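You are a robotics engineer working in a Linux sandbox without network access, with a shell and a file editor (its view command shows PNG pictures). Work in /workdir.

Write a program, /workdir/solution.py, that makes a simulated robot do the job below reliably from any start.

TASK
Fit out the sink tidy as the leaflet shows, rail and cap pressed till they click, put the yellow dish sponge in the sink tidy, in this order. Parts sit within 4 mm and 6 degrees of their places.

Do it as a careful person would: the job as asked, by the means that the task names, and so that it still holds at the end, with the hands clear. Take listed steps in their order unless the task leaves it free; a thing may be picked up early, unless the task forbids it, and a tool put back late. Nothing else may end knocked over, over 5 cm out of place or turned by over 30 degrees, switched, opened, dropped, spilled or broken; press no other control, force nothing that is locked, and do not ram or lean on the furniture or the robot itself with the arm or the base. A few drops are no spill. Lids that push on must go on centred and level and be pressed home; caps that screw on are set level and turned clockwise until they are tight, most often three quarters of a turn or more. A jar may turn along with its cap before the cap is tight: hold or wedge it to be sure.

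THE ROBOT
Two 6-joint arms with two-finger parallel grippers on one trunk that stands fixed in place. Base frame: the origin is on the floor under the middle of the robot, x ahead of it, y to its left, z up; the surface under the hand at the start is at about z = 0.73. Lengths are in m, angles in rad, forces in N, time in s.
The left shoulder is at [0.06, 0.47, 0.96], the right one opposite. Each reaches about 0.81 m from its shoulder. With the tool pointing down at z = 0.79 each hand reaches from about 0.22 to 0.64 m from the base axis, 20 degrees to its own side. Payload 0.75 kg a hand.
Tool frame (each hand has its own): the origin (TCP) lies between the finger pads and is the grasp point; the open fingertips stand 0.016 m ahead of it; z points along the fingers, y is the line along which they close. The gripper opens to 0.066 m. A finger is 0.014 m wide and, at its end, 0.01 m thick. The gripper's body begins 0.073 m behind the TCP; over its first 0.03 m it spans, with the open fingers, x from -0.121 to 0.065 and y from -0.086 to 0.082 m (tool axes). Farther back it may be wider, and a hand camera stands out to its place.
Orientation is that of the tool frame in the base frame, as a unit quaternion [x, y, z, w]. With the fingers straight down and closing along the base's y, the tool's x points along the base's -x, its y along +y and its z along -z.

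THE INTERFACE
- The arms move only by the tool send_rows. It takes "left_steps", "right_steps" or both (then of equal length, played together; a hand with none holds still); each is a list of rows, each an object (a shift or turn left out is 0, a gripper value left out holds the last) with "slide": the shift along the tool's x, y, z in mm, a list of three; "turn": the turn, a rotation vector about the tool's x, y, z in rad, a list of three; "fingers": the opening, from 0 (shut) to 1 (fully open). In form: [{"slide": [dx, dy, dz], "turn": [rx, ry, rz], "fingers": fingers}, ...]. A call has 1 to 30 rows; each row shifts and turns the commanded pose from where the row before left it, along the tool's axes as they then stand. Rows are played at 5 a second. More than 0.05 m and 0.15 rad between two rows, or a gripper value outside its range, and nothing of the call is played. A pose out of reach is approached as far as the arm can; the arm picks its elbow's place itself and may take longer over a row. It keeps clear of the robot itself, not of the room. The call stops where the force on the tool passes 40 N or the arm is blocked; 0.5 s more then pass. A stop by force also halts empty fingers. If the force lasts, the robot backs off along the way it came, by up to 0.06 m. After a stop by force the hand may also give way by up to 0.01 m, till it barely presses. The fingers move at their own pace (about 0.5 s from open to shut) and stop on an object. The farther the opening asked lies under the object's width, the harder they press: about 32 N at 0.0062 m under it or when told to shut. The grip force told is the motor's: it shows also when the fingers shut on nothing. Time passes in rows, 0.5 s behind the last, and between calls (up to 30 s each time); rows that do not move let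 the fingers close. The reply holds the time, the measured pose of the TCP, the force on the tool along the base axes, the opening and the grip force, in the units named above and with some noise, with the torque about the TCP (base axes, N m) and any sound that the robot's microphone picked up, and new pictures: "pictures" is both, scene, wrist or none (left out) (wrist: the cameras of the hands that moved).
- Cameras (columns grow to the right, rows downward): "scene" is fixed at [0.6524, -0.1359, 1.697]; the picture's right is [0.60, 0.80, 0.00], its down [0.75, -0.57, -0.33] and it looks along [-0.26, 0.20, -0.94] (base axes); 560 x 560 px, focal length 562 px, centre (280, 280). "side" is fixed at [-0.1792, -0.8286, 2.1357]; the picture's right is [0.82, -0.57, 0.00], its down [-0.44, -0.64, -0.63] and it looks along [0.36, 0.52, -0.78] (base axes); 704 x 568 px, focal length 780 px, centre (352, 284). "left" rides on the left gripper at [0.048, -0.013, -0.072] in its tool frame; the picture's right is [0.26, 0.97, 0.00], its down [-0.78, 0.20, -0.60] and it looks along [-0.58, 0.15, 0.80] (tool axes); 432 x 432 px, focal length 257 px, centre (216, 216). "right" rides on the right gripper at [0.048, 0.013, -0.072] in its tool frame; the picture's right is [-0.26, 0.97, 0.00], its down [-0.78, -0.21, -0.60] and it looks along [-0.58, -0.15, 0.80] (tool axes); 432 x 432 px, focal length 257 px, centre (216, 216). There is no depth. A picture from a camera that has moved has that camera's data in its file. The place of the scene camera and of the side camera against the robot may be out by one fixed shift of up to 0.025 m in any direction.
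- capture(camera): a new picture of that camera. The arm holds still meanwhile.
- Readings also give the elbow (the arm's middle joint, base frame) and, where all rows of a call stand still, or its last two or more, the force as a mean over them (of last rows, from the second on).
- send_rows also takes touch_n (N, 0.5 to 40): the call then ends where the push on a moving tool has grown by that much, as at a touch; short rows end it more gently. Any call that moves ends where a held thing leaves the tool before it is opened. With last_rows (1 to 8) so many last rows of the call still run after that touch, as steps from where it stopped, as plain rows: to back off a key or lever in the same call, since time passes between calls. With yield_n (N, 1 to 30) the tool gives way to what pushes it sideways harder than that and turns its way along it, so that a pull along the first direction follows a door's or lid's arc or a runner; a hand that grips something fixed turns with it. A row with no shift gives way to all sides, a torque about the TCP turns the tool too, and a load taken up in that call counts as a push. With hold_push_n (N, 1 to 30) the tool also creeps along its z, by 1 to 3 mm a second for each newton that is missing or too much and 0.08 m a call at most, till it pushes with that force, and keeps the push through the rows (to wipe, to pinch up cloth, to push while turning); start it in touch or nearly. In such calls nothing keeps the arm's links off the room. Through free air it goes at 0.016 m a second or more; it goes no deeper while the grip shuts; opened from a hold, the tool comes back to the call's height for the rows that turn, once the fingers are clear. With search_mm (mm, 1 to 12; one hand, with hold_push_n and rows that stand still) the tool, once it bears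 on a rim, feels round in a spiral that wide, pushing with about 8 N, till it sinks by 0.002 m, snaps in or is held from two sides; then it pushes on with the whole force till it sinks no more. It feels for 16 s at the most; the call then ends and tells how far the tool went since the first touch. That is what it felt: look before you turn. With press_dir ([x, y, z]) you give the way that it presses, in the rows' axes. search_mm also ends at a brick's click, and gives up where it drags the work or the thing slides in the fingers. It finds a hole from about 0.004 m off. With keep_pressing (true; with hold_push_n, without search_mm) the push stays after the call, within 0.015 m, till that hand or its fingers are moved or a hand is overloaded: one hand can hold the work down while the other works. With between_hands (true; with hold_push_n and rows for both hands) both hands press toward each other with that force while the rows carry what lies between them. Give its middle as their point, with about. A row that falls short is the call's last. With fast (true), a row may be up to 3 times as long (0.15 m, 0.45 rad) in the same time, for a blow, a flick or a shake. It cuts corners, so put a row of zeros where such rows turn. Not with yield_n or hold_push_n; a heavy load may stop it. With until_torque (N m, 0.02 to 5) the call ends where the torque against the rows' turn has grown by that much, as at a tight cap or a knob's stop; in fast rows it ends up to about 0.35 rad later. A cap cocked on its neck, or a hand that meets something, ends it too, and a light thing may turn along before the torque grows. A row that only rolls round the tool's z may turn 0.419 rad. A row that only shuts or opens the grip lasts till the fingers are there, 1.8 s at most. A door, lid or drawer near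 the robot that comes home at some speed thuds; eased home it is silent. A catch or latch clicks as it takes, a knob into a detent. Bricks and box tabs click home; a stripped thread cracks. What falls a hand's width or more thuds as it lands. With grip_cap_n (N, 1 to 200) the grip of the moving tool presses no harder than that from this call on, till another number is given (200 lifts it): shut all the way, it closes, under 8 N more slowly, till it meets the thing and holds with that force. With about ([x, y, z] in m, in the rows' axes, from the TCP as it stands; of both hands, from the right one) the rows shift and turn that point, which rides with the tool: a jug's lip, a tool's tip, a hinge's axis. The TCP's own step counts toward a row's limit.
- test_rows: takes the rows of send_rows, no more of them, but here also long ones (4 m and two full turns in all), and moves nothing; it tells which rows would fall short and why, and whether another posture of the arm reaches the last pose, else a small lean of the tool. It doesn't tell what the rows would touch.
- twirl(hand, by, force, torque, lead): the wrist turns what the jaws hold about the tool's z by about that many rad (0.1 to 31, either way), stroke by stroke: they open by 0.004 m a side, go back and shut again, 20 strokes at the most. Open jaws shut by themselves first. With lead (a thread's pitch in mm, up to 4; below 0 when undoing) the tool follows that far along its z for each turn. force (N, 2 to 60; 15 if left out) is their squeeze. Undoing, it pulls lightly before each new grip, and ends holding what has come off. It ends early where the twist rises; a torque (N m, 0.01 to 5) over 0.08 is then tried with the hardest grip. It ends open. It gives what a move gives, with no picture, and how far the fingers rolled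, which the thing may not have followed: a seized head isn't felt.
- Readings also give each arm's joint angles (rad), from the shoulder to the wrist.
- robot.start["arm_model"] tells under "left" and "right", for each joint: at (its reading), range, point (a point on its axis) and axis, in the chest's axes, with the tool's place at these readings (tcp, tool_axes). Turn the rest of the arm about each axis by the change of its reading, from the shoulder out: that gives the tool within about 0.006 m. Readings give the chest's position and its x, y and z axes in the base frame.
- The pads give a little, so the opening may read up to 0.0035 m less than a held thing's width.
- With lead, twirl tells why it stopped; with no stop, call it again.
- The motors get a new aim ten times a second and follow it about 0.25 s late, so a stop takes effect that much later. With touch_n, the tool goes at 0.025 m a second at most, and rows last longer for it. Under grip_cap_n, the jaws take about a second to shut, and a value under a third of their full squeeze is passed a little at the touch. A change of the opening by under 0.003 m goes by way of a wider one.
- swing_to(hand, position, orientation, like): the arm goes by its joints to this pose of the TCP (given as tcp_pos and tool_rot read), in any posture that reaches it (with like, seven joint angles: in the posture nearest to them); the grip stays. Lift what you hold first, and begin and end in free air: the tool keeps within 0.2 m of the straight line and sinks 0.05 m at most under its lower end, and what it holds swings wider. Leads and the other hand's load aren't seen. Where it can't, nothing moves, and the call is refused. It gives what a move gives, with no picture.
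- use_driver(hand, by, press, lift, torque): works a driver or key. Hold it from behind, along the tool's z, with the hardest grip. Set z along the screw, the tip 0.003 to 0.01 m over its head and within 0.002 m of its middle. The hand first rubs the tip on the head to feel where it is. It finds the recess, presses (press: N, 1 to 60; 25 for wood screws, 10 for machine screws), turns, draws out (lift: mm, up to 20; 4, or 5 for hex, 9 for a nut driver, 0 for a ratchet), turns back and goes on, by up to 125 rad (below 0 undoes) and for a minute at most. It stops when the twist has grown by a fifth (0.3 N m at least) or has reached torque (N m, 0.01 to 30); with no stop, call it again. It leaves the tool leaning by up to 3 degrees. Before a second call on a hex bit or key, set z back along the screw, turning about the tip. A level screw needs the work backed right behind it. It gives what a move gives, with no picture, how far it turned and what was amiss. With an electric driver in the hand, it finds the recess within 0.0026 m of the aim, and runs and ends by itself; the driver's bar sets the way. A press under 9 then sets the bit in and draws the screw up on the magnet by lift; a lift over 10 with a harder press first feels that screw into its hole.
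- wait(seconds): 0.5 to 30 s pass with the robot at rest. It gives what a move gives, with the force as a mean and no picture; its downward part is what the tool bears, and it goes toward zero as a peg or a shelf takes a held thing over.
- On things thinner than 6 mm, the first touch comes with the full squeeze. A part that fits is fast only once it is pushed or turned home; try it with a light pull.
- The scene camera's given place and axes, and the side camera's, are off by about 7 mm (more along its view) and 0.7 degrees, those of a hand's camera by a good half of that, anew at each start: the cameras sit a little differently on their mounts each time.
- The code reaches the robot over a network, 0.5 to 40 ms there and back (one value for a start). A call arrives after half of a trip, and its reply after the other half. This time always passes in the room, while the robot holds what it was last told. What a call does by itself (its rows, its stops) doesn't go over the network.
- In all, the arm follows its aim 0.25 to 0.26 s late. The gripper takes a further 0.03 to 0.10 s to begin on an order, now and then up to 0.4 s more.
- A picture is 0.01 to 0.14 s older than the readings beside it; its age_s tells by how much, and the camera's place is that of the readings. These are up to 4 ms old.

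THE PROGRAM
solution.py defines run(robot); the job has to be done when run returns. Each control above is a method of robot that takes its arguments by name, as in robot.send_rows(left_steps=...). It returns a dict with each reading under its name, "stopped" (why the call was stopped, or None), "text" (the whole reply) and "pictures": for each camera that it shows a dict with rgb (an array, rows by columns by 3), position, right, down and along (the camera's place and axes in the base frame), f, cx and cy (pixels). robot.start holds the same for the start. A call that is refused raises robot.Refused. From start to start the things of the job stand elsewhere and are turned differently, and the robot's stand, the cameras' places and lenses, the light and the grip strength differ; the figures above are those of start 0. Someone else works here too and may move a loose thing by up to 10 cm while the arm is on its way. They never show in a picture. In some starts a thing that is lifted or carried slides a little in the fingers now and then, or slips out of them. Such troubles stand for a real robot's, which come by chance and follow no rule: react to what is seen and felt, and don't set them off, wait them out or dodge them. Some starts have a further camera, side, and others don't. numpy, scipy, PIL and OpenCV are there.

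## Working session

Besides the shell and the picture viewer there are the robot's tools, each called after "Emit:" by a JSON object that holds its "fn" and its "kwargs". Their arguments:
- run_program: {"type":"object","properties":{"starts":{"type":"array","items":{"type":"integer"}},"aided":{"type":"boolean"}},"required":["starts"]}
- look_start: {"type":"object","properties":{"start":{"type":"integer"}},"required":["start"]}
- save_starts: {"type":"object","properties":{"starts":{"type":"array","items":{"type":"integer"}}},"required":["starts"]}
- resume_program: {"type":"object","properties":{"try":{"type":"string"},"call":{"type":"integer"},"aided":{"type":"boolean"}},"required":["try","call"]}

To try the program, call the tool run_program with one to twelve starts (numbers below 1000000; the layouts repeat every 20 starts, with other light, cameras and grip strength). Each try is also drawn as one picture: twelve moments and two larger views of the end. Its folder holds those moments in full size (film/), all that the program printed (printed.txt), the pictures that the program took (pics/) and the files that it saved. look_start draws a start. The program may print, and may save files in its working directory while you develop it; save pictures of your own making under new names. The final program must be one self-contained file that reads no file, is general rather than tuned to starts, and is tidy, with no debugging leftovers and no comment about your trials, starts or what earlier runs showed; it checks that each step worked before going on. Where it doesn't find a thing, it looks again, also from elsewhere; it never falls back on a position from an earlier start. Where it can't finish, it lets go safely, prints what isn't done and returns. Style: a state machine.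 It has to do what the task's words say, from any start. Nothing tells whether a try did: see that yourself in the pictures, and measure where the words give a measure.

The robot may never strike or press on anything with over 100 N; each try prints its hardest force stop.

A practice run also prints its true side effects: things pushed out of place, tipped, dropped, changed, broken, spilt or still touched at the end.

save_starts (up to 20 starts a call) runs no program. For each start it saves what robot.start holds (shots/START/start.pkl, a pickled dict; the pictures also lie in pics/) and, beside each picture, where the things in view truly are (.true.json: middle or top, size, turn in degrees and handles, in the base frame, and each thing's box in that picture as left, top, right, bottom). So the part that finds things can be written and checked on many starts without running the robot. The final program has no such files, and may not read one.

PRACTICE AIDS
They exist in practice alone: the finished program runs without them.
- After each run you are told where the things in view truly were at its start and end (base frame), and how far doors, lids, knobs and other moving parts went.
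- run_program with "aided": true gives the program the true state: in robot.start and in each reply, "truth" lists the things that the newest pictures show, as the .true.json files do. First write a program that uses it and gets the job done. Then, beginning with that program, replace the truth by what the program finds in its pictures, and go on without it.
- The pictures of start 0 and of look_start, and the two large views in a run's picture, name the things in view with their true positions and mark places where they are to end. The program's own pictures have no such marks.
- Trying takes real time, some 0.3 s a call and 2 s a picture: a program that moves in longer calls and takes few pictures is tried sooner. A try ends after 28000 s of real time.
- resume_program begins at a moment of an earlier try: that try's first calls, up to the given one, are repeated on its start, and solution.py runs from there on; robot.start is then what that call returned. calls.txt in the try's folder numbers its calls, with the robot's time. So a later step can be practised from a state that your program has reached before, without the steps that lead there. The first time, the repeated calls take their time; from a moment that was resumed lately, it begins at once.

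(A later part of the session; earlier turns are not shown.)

Emit:
{"fn": "run_program", "kwargs": {"starts": [1,2,3,4,5,6], "aided": true}}

```text
start 1: the program ran to its end; ended at 151 s after 102 calls; force stops 0; side effects: st grid is still touched; picture: runs/017_start1/film.png
truly, at the start (base frame, m): sink tidy middle [0.383, -0.138, 0.748], turned -86.0 degrees; drain grid middle [0.585, -0.045, 0.76], turned 85.0 degrees; soap bottle middle [0.319, -0.343, 0.783], turned 93.0 degrees; pot brush middle [0.514, -0.234, 0.769], turned -104.0 degrees; cloth rail middle [0.603, -0.346, 0.799], turned -93.0 degrees; soap cap middle [0.515, -0.441, 0.743], turned 4.0 degrees; dish sponge middle [0.436, 0.163, 0.75]; sink tidy top [0.373, -0.108, 0.741], turned -86.0 degrees; steel bowl middle [0.432, 0.205, 0.767], turned -83.0 degrees; dish sponge middle [0.427, 0.246, 0.75]; rail block middle [0.603, -0.346, 0.75], turned -93.0 degrees; leaflet middle [0.779, -0.057, 0.863], turned -91.0 degrees
truly, at the end (base frame, m): sink tidy middle [0.383, -0.138, 0.748], turned -86.0 degrees; drain grid middle [0.371, -0.108, 0.8], turned 94.0 degrees; soap bottle middle [0.319, -0.343, 0.783], turned 93.0 degrees; pot brush middle [0.514, -0.234, 0.769], turned -104.0 degrees; cloth rail middle [0.603, -0.346, 0.799], turned -93.0 degrees; soap cap middle [0.515, -0.441, 0.743], turned 4.0 degrees; dish sponge middle [0.436, 0.163, 0.75]; sink tidy top [0.373, -0.108, 0.741], turned -86.0 degrees; rail block middle [0.603, -0.346, 0.75], turned -93.0 degrees; dish sponge middle [0.427, 0.246, 0.75]; steel bowl middle [0.432, 0.205, 0.767], turned -83.0 degrees; leaflet middle [0.779, -0.057, 0.863], turned -91.0 degrees
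Not done: grid, rail, bottle, cap, brush, sponge

start 2: the program ran to its end; ended at 165 s after 114 calls; force stops 0; side effects: st grid is still touched; st grid does not stay where it was left; picture: runs/017_start2/film.png
truly, at the start (base frame, m): sink tidy middle [0.353, 0.044, 0.748], turned -94.0 degrees; drain grid middle [0.519, 0.09, 0.76], turned -90.0 degrees; soap bottle middle [0.287, -0.173, 0.783], turned -168.0 degrees; pot brush middle [0.666, -0.216, 0.769], turned -129.0 degrees; cloth rail middle [0.513, -0.187, 0.799], turned -68.0 degrees; soap cap middle [0.313, -0.318, 0.743], turned -173.0 degrees; dish sponge middle [0.403, 0.328, 0.75]; sink tidy top [0.348, 0.076, 0.741], turned -94.0 degrees; steel bowl middle [0.393, 0.369, 0.767], turned -77.0 degrees; dish sponge middle [0.384, 0.41, 0.75]; rail block middle [0.513, -0.187, 0.75], turned -68.0 degrees; leaflet middle [0.699, 0.116, 0.863], turned -87.0 degrees
truly, at the end (base frame, m): sink tidy middle [0.353, 0.044, 0.748], turned -94.0 degrees; drain grid middle [0.347, 0.078, 0.802], turned -94.0 degrees; soap bottle middle [0.287, -0.173, 0.783], turned -168.0 degrees; pot brush middle [0.666, -0.216, 0.769], turned -129.0 degrees; cloth rail middle [0.513, -0.187, 0.799], turned -68.0 degrees; soap cap middle [0.313, -0.318, 0.743], turned -173.0 degrees; dish sponge middle [0.403, 0.328, 0.75]; sink tidy top [0.348, 0.076, 0.741], turned -94.0 degrees; steel bowl middle [0.393, 0.369, 0.767], turned -77.0 degrees; dish sponge middle [0.384, 0.41, 0.75]; leaflet middle [0.699, 0.116, 0.863], turned -87.0 degrees; rail block middle [0.513, -0.187, 0.75], turned -68.0 degrees
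Not done: grid, rail, bottle, cap, brush, sponge

start 3: the program ran to its end; ended at 208 s after 147 calls; force stops 0; side effects: st grid is still touched; picture: runs/017_start3/film.png
truly, at the start (base frame, m): sink tidy middle [0.4, -0.126, 0.748], turned -88.0 degrees; drain grid middle [0.569, -0.06, 0.76], turned -90.0 degrees; soap bottle middle [0.433, -0.405, 0.783], turned -99.0 degrees; pot brush middle [0.593, -0.445, 0.769], turned 23.0 degrees; cloth rail middle [0.593, -0.273, 0.799], turned -85.0 degrees; soap cap middle [0.293, -0.305, 0.743], turned -60.0 degrees; dish sponge middle [0.411, 0.149, 0.75]; sink tidy top [0.39, -0.096, 0.741], turned -88.0 degrees; steel bowl middle [0.412, 0.191, 0.767], turned -92.0 degrees; dish sponge middle [0.413, 0.233, 0.75]; leaflet middle [0.748, 0.063, 0.863], turned -87.0 degrees; rail block middle [0.593, -0.273, 0.75], turned -85.0 degrees
truly, at the end (base frame, m): sink tidy middle [0.4, -0.126, 0.748], turned -88.0 degrees; drain grid middle [0.391, -0.096, 0.798], turned -88.0 degrees; soap bottle middle [0.433, -0.405, 0.783], turned -99.0 degrees; pot brush middle [0.593, -0.445, 0.769], turned 23.0 degrees; cloth rail middle [0.593, -0.273, 0.799], turned -85.0 degrees; soap cap middle [0.293, -0.305, 0.743], turned -60.0 degrees; dish sponge middle [0.411, 0.149, 0.75]; sink tidy top [0.39, -0.096, 0.741], turned -88.0 degrees; rail block middle [0.593, -0.273, 0.75], turned -85.0 degrees; steel bowl middle [0.412, 0.191, 0.767], turned -92.0 degrees; dish sponge middle [0.413, 0.233, 0.75]; leaflet middle [0.748, 0.063, 0.863], turned -87.0 degrees
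Not done: grid, rail, bottle, cap, brush, sponge

start 4: the program ran to its end; ended at 142 s after 102 calls; force stops 0; side effects: st grid is still touched; picture: runs/017_start4/film.png
truly, at the start (base frame, m): sink tidy middle [0.383, 0.049, 0.748], turned -92.0 degrees; drain grid middle [0.569, 0.072, 0.76], turned -85.0 degrees; soap bottle middle [0.372, -0.169, 0.783], turned 101.0 degrees; pot brush middle [0.425, -0.251, 0.769], turned 81.0 degrees; cloth rail middle [0.582, -0.196, 0.799], turned -94.0 degrees; soap cap middle [0.45, -0.136, 0.743], turned 138.0 degrees; dish sponge middle [0.452, 0.307, 0.75]; sink tidy top [0.377, 0.081, 0.741], turned -92.0 degrees; steel bowl middle [0.443, 0.348, 0.767], turned -78.0 degrees; dish sponge middle [0.434, 0.389, 0.75]
truly, at the end (base frame, m): sink tidy middle [0.383, 0.049, 0.748], turned -92.0 degrees; drain grid middle [0.376, 0.081, 0.8], turned -93.0 degrees; soap bottle middle [0.372, -0.169, 0.783], turned 101.0 degrees; pot brush middle [0.425, -0.251, 0.769], turned 81.0 degrees; cloth rail middle [0.582, -0.196, 0.799], turned -94.0 degrees; soap cap middle [0.45, -0.136, 0.743], turned 138.0 degrees; dish sponge middle [0.452, 0.307, 0.75]; sink tidy top [0.377, 0.081, 0.741], turned -92.0 degrees; steel bowl middle [0.443, 0.348, 0.767], turned -78.0 degrees; dish sponge middle [0.434, 0.389, 0.75]; leaflet middle [0.761, 0.182, 0.863], turned -92.0 degrees; rail block middle [0.582, -0.196, 0.75], turned -94.0 degrees
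Not done: grid, rail, bottle, cap, brush, sponge

start 5: the program ran to its end; ended at 208 s after 134 calls; force stops 0; side effects: st grid is still touched; picture: runs/017_start5/film.png
truly, at the start (base frame, m): sink tidy middle [0.438, 0.106, 0.748], turned -101.0 degrees; drain grid middle [0.616, 0.149, 0.76], turned -92.0 degrees; soap bottle middle [0.414, -0.144, 0.783], turned -69.0 degrees; pot brush middle [0.546, -0.158, 0.769], turned -59.0 degrees; cloth rail middle [0.648, -0.159, 0.799], turned -85.0 degrees; soap cap middle [0.496, -0.236, 0.743], turned 14.0 degrees; dish sponge middle [0.491, 0.381, 0.75]; sink tidy top [0.435, 0.138, 0.741], turned -101.0 degrees; steel bowl middle [0.493, 0.423, 0.767], turned -92.0 degrees; dish sponge middle [0.494, 0.465, 0.75]
truly, at the end (base frame, m): sink tidy middle [0.438, 0.106, 0.748], turned -101.0 degrees; drain grid middle [0.433, 0.139, 0.8], turned -102.0 degrees; soap bottle middle [0.414, -0.144, 0.783], turned -69.0 degrees; pot brush middle [0.546, -0.158, 0.769], turned -59.0 degrees; cloth rail middle [0.648, -0.159, 0.799], turned -85.0 degrees; soap cap middle [0.496, -0.236, 0.743], turned 14.0 degrees; dish sponge middle [0.491, 0.381, 0.75]; sink tidy top [0.435, 0.138, 0.741], turned -101.0 degrees; steel bowl middle [0.493, 0.423, 0.767], turned -92.0 degrees; dish sponge middle [0.494, 0.465, 0.75]; leaflet middle [0.807, 0.101, 0.863], turned -88.0 degrees; rail block middle [0.648, -0.159, 0.75], turned -85.0 degrees
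Not done: grid, rail, bottle, cap, brush, sponge

start 6: the program ran to its end; ended at 186 s after 120 calls; force stops 0; side effects: st grid is still touched; st grid does not stay where it was left; picture: runs/017_start6/film.png
truly, at the start (base frame, m): sink tidy middle [0.415, -0.053, 0.748], turned -87.0 degrees; drain grid middle [0.588, -0.034, 0.76], turned -94.0 degrees; soap bottle middle [0.425, -0.305, 0.783], turned 136.0 degrees; pot brush middle [0.454, -0.397, 0.769], turned 148.0 degrees; cloth rail middle [0.608, -0.257, 0.799], turned -81.0 degrees; soap cap middle [0.521, -0.344, 0.743], turned -174.0 degrees; dish sponge middle [0.496, 0.205, 0.75]; sink tidy top [0.405, -0.023, 0.741], turned -87.0 degrees; steel bowl middle [0.501, 0.247, 0.767], turned -97.0 degrees; dish sponge middle [0.506, 0.288, 0.75]; rail block middle [0.608, -0.257, 0.75], turned -81.0 degrees
truly, at the end (base frame, m): sink tidy middle [0.415, -0.053, 0.748], turned -87.0 degrees; drain grid middle [0.404, -0.022, 0.8], turned -87.0 degrees; soap bottle middle [0.425, -0.305, 0.783], turned 136.0 degrees; pot brush middle [0.454, -0.397, 0.769], turned 148.0 degrees; cloth rail middle [0.608, -0.257, 0.799], turned -81.0 degrees; soap cap middle [0.521, -0.344, 0.743], turned -174.0 degrees; dish sponge middle [0.496, 0.205, 0.75]; sink tidy top [0.405, -0.023, 0.741], turned -87.0 degrees; rail block middle [0.608, -0.257, 0.75], turned -81.0 degrees; steel bowl middle [0.501, 0.247, 0.767], turned -97.0 degrees; leaflet middle [0.768, 0.063, 0.863], turned -89.0 degrees; dish sponge middle [0.506, 0.288, 0.75]
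Not done: grid, rail, bottle, cap, brush, sponge
```

```bash
cd /workdir && wc -l src/*.py && cat src/k_job.py
```

```text
   93 src/a_geom.py
   88 src/b_shape.py
   82 src/c_models.py
  162 src/d_view.py
   45 src/e_kin.py
  218 src/f_belief.py
  201 src/g_find.py
  121 src/h_arm.py
  111 src/i_plan.py
  126 src/j_steps.py
  300 src/k_job.py
 1547 total
# ---------------------------------------------------------------- the job

THINGS = ("leaflet", "tidy", "block", "sponge", "bowl", "grid", "bottle", "brush", "cap")
LOOKOUTS = [(hand, backward(hand, tool_pose((0.36, side * y, 1.0), 0, -15 * DEG)))
            for y in (0.08, 0.3) for hand, side in zip(HANDS[::-1], (-1, 1))]
MOST_VISITS = 12


def squared(step, local, grip_point):
    """A thing's pose in the hand once the fingers have drawn it to their middle and turned it square."""
    for axis in step.square:
        way = local[:3, axis]
        local = pose(rot(np.cross(way, way * [1, 0, 1]))) @ local
    return shift(0, -apply(local, grip_point)[1], 0) @ local


class Job:
    """The state machine: each state does its part, checks it and returns the next state."""

    def __init__(self, robot):
        self.robot, self.belief = robot, Belief(robot.start)
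        self.arms = {hand: Arm(robot, self.belief, hand) for hand in HANDS}
        self.step, self.hand = STEPS[0], "left"
        self.grasp = self.seat = self.origin = self.ground = None
        self.clicked = set()

    def run(self):
        state, visits = self.survey, Counter()
        while state:
            visits[self.step.name, state] += 1
            note("STATE", state.__name__, self.step.name, self.hand)  # dev
            state = state() if visits[self.step.name, state] <= MOST_VISITS else self.give_up()
        left = [step.name for step in self.pending()]
        print("Not done: " + ", ".join(left) if left else "The tidy is fitted out and the sponge is in it.")

    # ---- what the states share

    @property
    def arm(self):
        return self.arms[self.hand]

    @property
    def in_hand(self):
        return self.belief.local[self.step.name]

    def holding(self):
        return 0.55 * self.step.width < self.arm.width < self.step.width + 0.004

    def pending(self):
        return [step for step in STEPS if not step.is_home(self.belief) or step.clicks and step.name not in self.clicked]

    def capture(self, *cameras):
        self.belief.take(self.robot.wait(seconds=0.5))
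        return [self.belief.view(name, self.robot.capture(camera=name)["pictures"][name]) for name in cameras]

    def look(self, *cameras):
        for name in self.belief.things:
            if self.belief.parent[name] in HANDS:
                self.belief.loosen(name, spread((0.5, 0.1, 0.5), (0.5, 0.7, 0.3)))
            elif name != "stand":
                self.belief.loosen(name, spread((0.15, 0.15, 0), (0, 0, 0.1)))
        views = self.capture(*cameras)
        note_before(self, views)  # dev
        found = track(self.belief, views)
        note_after(self, views)  # dev
        return found

    def travel(self, hand, q):
        """Takes a hand, with what it holds, through free air to these joint angles."""
        load = next(((SHAPES[name], self.belief.local[name]) for name in self.belief.things
                     if self.belief.parent[name] == hand), None)
        if abs(q - self.arms[hand].q).max() < 0.05:
            return True
        path = Room(self.belief, hand).route(q, load)
        return path is not None and self.arms[hand].follow(path, step=0.025 if load else 0.04, rest=2)

    def park(self):
        return all([self.travel(hand, PARK[hand]) for hand in (self.hand, OTHER[self.hand])])

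    def home_pose(self, height=0.0):
        """The tool pose that has the held thing so far above its seat."""
        return raised(self.belief.pose(self.step.base) @ self.seat @ inv(self.in_hand), height)

    def misfit(self):
        """How the held thing stands off its seat."""
        return gap(self.belief.pose(self.step.base) @ self.seat, self.belief.pose(self.step.name))

    def sink(self, height):
        """Lowers the held thing to a height over its seat; tells how far short it stays."""
        self.arm.glide(self.arm.pose, raised(self.arm.pose, height - self.misfit()[2]))
        note("sink", height / MM, self.misfit() / spread(1, 1))  # dev
        return self.misfit()[2] - height

    # ---- states

    def survey(self):
        """Clears the view, and finds out how the hand cameras sit from where they see the fingers."""
        for hand, arm in self.arms.items():
            arm.swing(PARK[hand])
        for view in self.capture(*HANDS):
            self.belief.fit([view], [(view.name, "finger+"), (view.name, "finger-")])
        return self.seek

    def seek(self):
        """Searches for the things whose place is not known, from more and more viewpoints."""
        belief = self.belief
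        for hand, q in [(None, None)] + LOOKOUTS:
            if not (self.park() and (hand is None or self.travel(hand, q))):
                continue
            scene, *close = self.capture("scene", *HANDS)
            note_before(self, [scene] + close)  # dev
            for views in ([scene], close):
                for view in views:
                    align(belief, view)
                    belief.fit([view], belief.trackable())
                for name in THINGS:
                    if name not in belief.things and (name != "bowl" or "sponge" in belief.things):
                        discover(belief, views, name, area=around(belief.pose("sponge"), 0.1) if name == "bowl" else WORK_AREA)
            note_after(self, [scene] + close)  # dev
            if all(name in belief.things for name in ["tidy"] + [step.name for step in STEPS]):
                if self.ground is None:
                    self.ground = known_ground(belief)
                return self.choose
        return self.give_up

    def choose(self):
        """Checks all things with the hands out of the way, and plans the next move."""
        if not self.park():
            return self.give_up
        found = self.look("scene")
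        missing = [name for name in found if not found[name] and self.belief.parent[name] is None]
        for name in missing:
            self.belief.forget(name)
        if missing:
            return self.seek
        if not self.pending():
            return None
        step, hand, self.grasp = plan_move(self.belief, self.pending()[0], self.ground)
        if hand is None:
            return self.give_up
        self.step, self.hand = step, hand
        return self.approach

    def approach(self):
        """Goes to a hand's width from the thing and sees whether it is still there."""
        belief, step = self.belief, self.step
        goal = belief.pose(step.name) @ self.grasp
        if not (self.arm.grip(step.wide) and self.travel(self.hand, belief.joints_for(self.hand, backed(goal)))):
            return self.choose
        found = self.look(self.hand, "scene")
        moved = norm(gap(goal, belief.pose(step.name) @ self.grasp) * [1, 1, 1, 0.1, 0.1, 0.1])
        return self.line_up if found.get(step.name) and moved < 0.015 else self.choose

    def line_up(self):
        """Brings the open fingers in line with the thing."""
        belief, step = self.belief, self.step
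        goal = backed(belief.pose(step.name) @ self.grasp, NEAR)
        if not (self.arm.arrive(goal, goal[:3, 2], tolerance=1.5 * MM, tries=3) and self.look(self.hand).get(step.name)):
            return self.retreat
        off = (inv(self.arm.pose) @ belief.pose(step.name) @ self.grasp)[:2, 3]
        return self.take if norm(off) < 2.5 * MM else self.line_up if norm(off) < 0.015 else self.retreat

    def take(self):
        """Goes around the thing and shuts the fingers on it."""
        belief, step, arm = self.belief, self.step, self.arm
        arm.glide(arm.pose, backed(arm.pose, -(inv(arm.pose) @ belief.pose(step.name) @ self.grasp)[2, 3]), 0.004)
        found = self.look(self.hand)
        local = inv(arm.pose) @ belief.pose(step.name)
        note("before shut", gap(np.eye(4), local @ self.grasp) / spread(1, 1))  # dev
        if found.get(step.name) is False or norm((local @ self.grasp)[:3, 3]) > 5 * MM:
            return self.retreat
        arm.grip(0, grip_cap_n=step.squeeze)
        note("width", arm.width / MM)  # dev
        if not self.holding():
            return self.retreat
        self.origin = (belief.parent[step.name], belief.local[step.name])
        belief.hang(step.name, self.hand, squared(step, local, self.grasp[:3, 3]), spread((1, 0.3, 1), (1, 1.5, 0.7)))
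        return self.lift

    def retreat(self):
        self.arm.grip(self.step.wide)
        self.arm.line(backed(self.arm.pose), step=0.01, learn=False)
        return self.choose

    def lift(self):
        self.arm.line(raised(self.arm.pose, 0.05), step=0.008, rest=2)
        if not self.holding():
            return self.recover
        if self.origin[0]:
            self.belief.loosen(self.origin[0], spread((2, 2, 0), (0, 0, 1)))
        self.look(self.hand, "scene")
        return self.carry

    def carry(self):
        """Takes the thing to just above its seat."""
        belief, step = self.belief, self.step
        _, goal = plan_place(Room(belief, self.hand), step, inv(self.in_hand))
        if goal is None:
            return self.give_up
        self.seat = inv(belief.pose(step.base)) @ goal @ self.in_hand
        arrived = self.travel(self.hand, belief.joints_for(self.hand, self.home_pose(step.depth + HOVER)))
        if not self.holding():
            return self.recover
        self.look(self.hand, "scene")
        return self.aim if arrived and norm(self.misfit()[:2]) < 0.02 else self.carry

    def aim(self):
        """Lines the thing up with its seat until the pictures agree."""
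        step = self.step
        self.arm.arrive(self.home_pose(step.depth + 0.004), -UP, self.in_hand[:3, 3], step.play)
        if not self.holding():
            return self.recover
        found = self.look(self.hand)
        note("aimed", self.misfit() / spread(1, 1), "doubt", self.belief.doubt(step.name, step.base) / MM)  # dev
        if found.get(step.base) is False or norm(self.misfit()[:2]) > 0.02:
            self.look(self.hand, "scene")
            return self.carry
        return self.insert if norm(self.misfit() * [1, 1, 0.3, 0.05, 0.05, 0.05]) < 1.6 * step.play else self.aim

    def insert(self):
        """Lowers the thing, first just far enough to feel whether it catches on a rim."""
        step = self.step
        self.arm.heard = []
        entered = self.sink(step.depth - 0.009) < 0.0065
        if entered:
            self.sink(-0.001)
        if not self.holding():
            return self.recover
        self.look(self.hand)
        note("   seen", self.misfit() / spread(1, 1))  # dev
        if entered and step.clicks:
            return self.press
        return self.release if entered and self.misfit()[2] < 2 * step.play + 0.001 else self.withdraw

    def press(self):
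        """Presses harder and harder until the part clicks."""
        step, arm = self.step, self.arm
        rest = arm.command
        for force in (4, 8, 12, 16, 20, 24):
            pressed = arm.push(rest, force, self.in_hand[:3, 3])
            note("press", force, self.misfit() / spread(1, 1), arm.reply[self.hand + "_mean force"], arm.heard)  # dev
            if not pressed or "snap" in "".join(arm.heard):
                break
        if pressed:
            arm.push(rest, 0, self.in_hand[:3, 3])
        self.look(self.hand)
        note("   seen", self.misfit() / spread(1, 1))  # dev
        if "snap" in "".join(arm.heard):
            self.clicked.add(step.name)
            return self.release
        return self.withdraw

    def withdraw(self):
        """Lifts a thing that caught, for another try."""
        self.arm.line(raised(self.arm.pose, self.step.depth + HOVER - self.misfit()[2]), step=0.004, learn=False)
        if not self.holding():
            return self.recover
        self.look(self.hand, "scene")
        return self.aim

    def release(self):
        belief, step, arm = self.belief, self.step, self.arm
        local = inv(belief.pose(step.base)) @ belief.pose(step.name)
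        arm.grip(step.wide if Room(belief, self.hand).clearance(arm.q, step.wide) > 0.005 else step.loose, grip_cap_n=200)
        rest = pose(rz(yaw_of(local)), [*local[:2, 3], step.seats[0][1][2, 3]])
        belief.hang(step.name, step.base, rest, spread((1.5, 1.5, 1), 1.5) * step.play / MM)
        arm.line(backed(arm.pose), step=0.01, rest=2)
        return self.check

    def check(self):
        """Sees where the thing has come to stand."""
        step = self.step
        if step.base:
            self.belief.loosen(step.base, spread((1, 1, 0), (0, 0, 0.5)))
        found = self.look(self.hand, "scene")
        note("RESULT", step.name, found.get(step.name), self.misfit() / spread(1, 1))  # dev
        if not found.get(step.name):
            self.belief.forget(step.name)
            return self.seek
        return self.choose

    def recover(self):
        """Finds a thing that has slipped out of the fingers."""
        belief, step = self.belief, self.step
        note("SLIP", belief.pose(step.name)[:3, 3], self.arm.heard)  # dev
        belief.forget(step.name)
        self.arm.line(raised(self.arm.pose, 0.04), step=0.01, learn=False)
        self.arm.grip(FULL_WIDTH, grip_cap_n=200)
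        if self.origin[0]:
            belief.hang(step.name, *self.origin, spread(1, 1))
            if not self.look(self.hand, "scene").get(step.name):
                belief.forget(step.name)
        return self.seek

    def give_up(self):
        return None


def run(robot):
    Job(robot).run()
```

```bash
cd /workdir && ls runs | tail -8 && cat lg && cat dev/sum.py && cat dev/tail.py && tail -60 runs/017_start1/log.txt
```

```text
016_start0
016_start3
017_start1
017_start2
017_start3
017_start4
017_start5
017_start6
#!/bin/bash
# lg run from to [pattern to drop]
f=$(ls -d /workdir/runs/$1* | head -1)/log.txt
awk -v a=$2 -v b=$3 '$1>=a && $1<=b' $f | grep -Ev "${4:-ZZZ}" | cut -d' ' -f1,3- | cut -c1-170
# sum.py run : one line per start
import sys,glob,re
for d in sorted(glob.glob('/workdir/runs/%s*'%sys.argv[1]),key=lambda d:int(d.split('start')[-1])):
    L=[l.split(None,2) for l in open(d+'/log.txt') if re.match(r'\d+ \d+s',l)];out=[];cur=None;aims=0
    for n,t,x in L:
        w=x.split()
        if w[0]=='STATE':
            if w[1]=='approach' and (w[2],w[3])!=cur: cur=(w[2],w[3]);out.append('| %s/%s'%(w[2][:3],w[3][0]))
            if w[1]=='aim': aims+=1
            if w[1]=='insert':
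                if aims>2: out.append('aim%d'%aims)
                aims=0
            if w[1] in('withdraw','retreat','give_up') or w[1]=='seek' and int(n)>6: out.append('%s@%s'%(w[1].upper(),n))
        elif w[0] in('SLIP','moved'): out.append('%s@%s%s'%(w[0].upper(),n,' '+w[1] if w[0]=='moved' else ''))
        elif w[0]=='STOPPED' and 'left the tool' not in x: out.append('STOP@%s(%s)'%(n,x[30:70].strip()))
        elif w[0]=='RESULT':
            v=[float(a) for a in x[x.index('[')+1:x.index(']')].split()];out.append('%.1f%s'%((v[0]**2+v[1]**2+v[2]**2)**.5,'' if w[2]=='True' else '?'))
        elif w[0]=='press' and w[1]!='4' and 'snap' in x: out.append('F'+w[1])
        elif w[0]=='detour' and (not out or out[-1]!='det'): out.append('det')
        elif w[0]=='Traceback': out.append('CRASH')
        elif w[0]=='END': out.append('END %s %s'%(t,w[2]))
    print(d.split('start')[-1],*out)


import pickle, time
np.set_printoptions(precision=1, suppress=True, linewidth=200)
DEV = dict(t=0.0, n=0, look=0, truth={}, log=None, t0=time.time())
def fmt(a):
    if isinstance(a, (float, np.floating)): return '%.2f' % a
    if isinstance(a, np.ndarray): return '[' + ' '.join(('%.3f' if abs(a).max() < .9 and a.size < 6 else '%.1f') % x for x in a.ravel()) + ']'
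    return str(a)
def note(*a):
    if DEV['log'] is None: DEV['log'] = open('log.txt', 'w')
    print('%d %.0fs' % (DEV['n'], DEV['t']), *map(fmt, a), file=DEV['log'], flush=True)
def note_before(job, views):
    DEV['before'] = job.belief.save()
TRUE = {'sink tidy': ('tidy', (0, 8, 18)), 'drain grid': ('grid', (0, 0, 30)), 'cloth rail': ('rail', (0, 0, 61)), 'soap bottle': ('bottle', (0, 0, 53.5)),
        'soap cap': ('cap', (0, 0, 13.3)), 'pot brush': ('brush', (0, 0, 39)), 'rail block': ('block', (0, 0, 20))}
def note_after(job, views):
    B = job.belief; out = []
    for name, t in DEV['truth'].items():
        if name in TRUE and TRUE[name][0] in B.things and 'centre' in t:
            n, c = TRUE[name]
            if job.step is None or n in (job.step.name, job.step.base):
                out += [n, (apply(B.pose(n), MM * np.array(c)) - t['centre']) / MM, '%.0f' % (0 if n in ROUND else wrap(yaw_of(B.pose(n)) - t['yaw'] * DEG, np.pi) / DEG)]
    DEV['truth'] = {}
    note('  look#%d' % DEV['look'], *[v.name for v in views], *out)
    pickle.dump(dict(before=DEV.pop('before', None), after=B.save(), step=job.step and job.step.name, hand=job.hand, seat=job.seat,
                     views=[{k: x for k, x in vars(v).items() if k != 'outlines'} for v in views]), open('look%03d.pkl' % DEV['look'], 'wb'))
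    DEV['look'] += 1
robot_keys = {'stopped', 'text', 'time_s', 'chest position', 'chest axes', 'pictures', 'truth', 'stops so far', 'taken'}
class Spy:
    def __init__(s, robot): s.r = robot; s.start = robot.start; s.Refused = robot.Refused; s.calls = []
    def __getattr__(s, k):
        def call(**kw):
            r = getattr(s.r, k)(**kw); DEV['n'] += 1; DEV['t'] = r.get('time_s', DEV['t'])
            tr = r.get('truth')
            if tr:
                for t in (tr['things'] if isinstance(tr, dict) and 'things' in tr else tr): DEV['truth'][t['name']] = t
            if r.get('stopped'): note('STOPPED', r['stopped'])
            for key in r:
                if key not in robot_keys and not key.startswith(('left', 'right')): note('TEXT', key, str(r[key])[:200])
            s.calls.append((k, kw, {a: b for a, b in r.items() if a != 'pictures'}))
            return r
        return call
plain_run = run
def run(robot):
    spy = Spy(robot)
    try: plain_run(spy)
    except Exception:
        import traceback; note(traceback.format_exc()); raise
    finally:
        pickle.dump(spy.calls, open('calls.pkl', 'wb')); note('END real %.0fs' % (time.time() - DEV['t0']))
44 68s   look#7 right grid [2.4 -3.4 -0.2] -0
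44 68s aimed [-0.8 -1.1 33.4 -0.5 -0.1 0.2] doubt 0.44
44 68s STATE aim grid right
47 74s   arrive [0.8 -0.3 1.2] [-0.062 -0.216 -0.172]
49 75s   support tidy 252/91 grid 454/99 bottle 22/100
49 75s   look#8 right grid [2.7 -3.9 -0.6] -1
49 75s aimed [0.5 -0.5 34.9 -0.2 -0.1 -0.2] doubt 0.43
49 75s STATE aim grid right
52 81s   arrive [-0.026 -0.086 0.702] [-0.008 -0.110 -0.043]
54 82s   support tidy 251/90 grid 455/99 bottle 23/100
54 82s   look#9 right grid [2.8 -4.0 -0.2] -0
54 82s aimed [-0.4 -0.5 35.3 -0.1 -0.0 -0.0] doubt 0.43
54 82s STATE aim grid right
57 88s   arrive [-0.569 0.214 -0.177] [0.098 0.196 0.135]
59 89s   support tidy 250/91 grid 452/99 bottle 20/100
59 89s   look#10 right grid [2.5 -4.2 0.1] -0
59 89s aimed [-0.9 0.4 34.6 0.1 0.2 0.2] doubt 0.43
59 89s STATE aim grid right
62 95s   arrive [1.3 0.1 0.7] [0.050 0.067 -0.304]
65 101s   arrive [-0.431 -0.836 0.333] [-0.220 0.056 0.007]
67 102s   support tidy 248/91 grid 456/99 bottle 23/100
67 102s   look#11 right grid [2.7 -3.4 -0.5] -0
67 102s aimed [-0.5 -1.0 35.0 -0.2 0.0 0.0] doubt 0.46
67 102s STATE aim grid right
70 108s   arrive [-0.254 0.190 0.802] [-0.020 0.144 0.172]
72 109s   support tidy 252/92 grid 457/98 bottle 22/100
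72 109s   look#12 right grid [3.0 -3.3 0.1] -0
72 109s aimed [-0.4 0.2 35.6 -0.0 0.2 0.2] doubt 0.45
72 109s STATE aim grid right
75 115s   arrive [-0.594 -0.805 -0.004] [-0.092 0.163 -0.012]
77 116s   support tidy 248/91 grid 454/99 bottle 23/95
77 116s   look#13 right grid [2.7 -3.4 0.2] -0
77 116s aimed [-0.7 -0.9 34.6 -0.1 0.2 0.0] doubt 0.45
77 116s STATE aim grid right
80 122s   arrive [-0.670 -0.111 0.476] [0.265 0.060 -0.042]
82 123s   support tidy 248/91 grid 456/99 bottle 21/100
82 123s   look#14 right grid [2.5 -4.1 -0.2] -0
82 123s aimed [-0.9 -0.6 35.3 0.2 0.1 -0.1] doubt 0.44
82 123s STATE aim grid right
85 129s   arrive [0.389 -0.453 -0.091] [-0.281 0.056 0.083]
87 130s   support tidy 260/87 grid 453/99 bottle 23/95
87 130s   look#15 right grid [2.8 -3.6 -0.6] -0
87 130s aimed [0.5 -0.3 34.9 -0.2 0.0 0.0] doubt 0.45
87 130s STATE aim grid right
90 136s   arrive [-0.179 -0.086 0.694] [0.119 -0.076 -0.013]
92 137s   support tidy 249/91 grid 455/99 bottle 23/100
92 137s   look#16 right grid [2.4 -3.9 -0.2] -0
92 137s aimed [-0.9 -0.3 35.3 0.0 0.0 0.1] doubt 0.44
92 137s STATE aim grid right
95 143s   arrive [-0.1 0.2 1.0] [0.047 0.136 -0.047]
97 144s   support tidy 248/93 grid 454/99 bottle 23/100
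97 144s   look#17 right grid [3.3 -3.6 0.3] -0
97 144s aimed [-0.1 -0.0 35.8 0.1 0.1 -0.1] doubt 0.44
97 144s STATE aim grid right
100 150s   arrive [-0.762 0.337 0.461] [0.405 -0.091 0.123]
102 151s   support tidy 251/92 grid 453/99 bottle 22/95
102 151s   look#18 right grid [3.2 -3.6 -0.2] -0
102 151s aimed [-1.1 0.2 35.3 0.4 -0.1 0.0] doubt 0.44
102 151s STATE aim grid right
102 151s END real 152s
```

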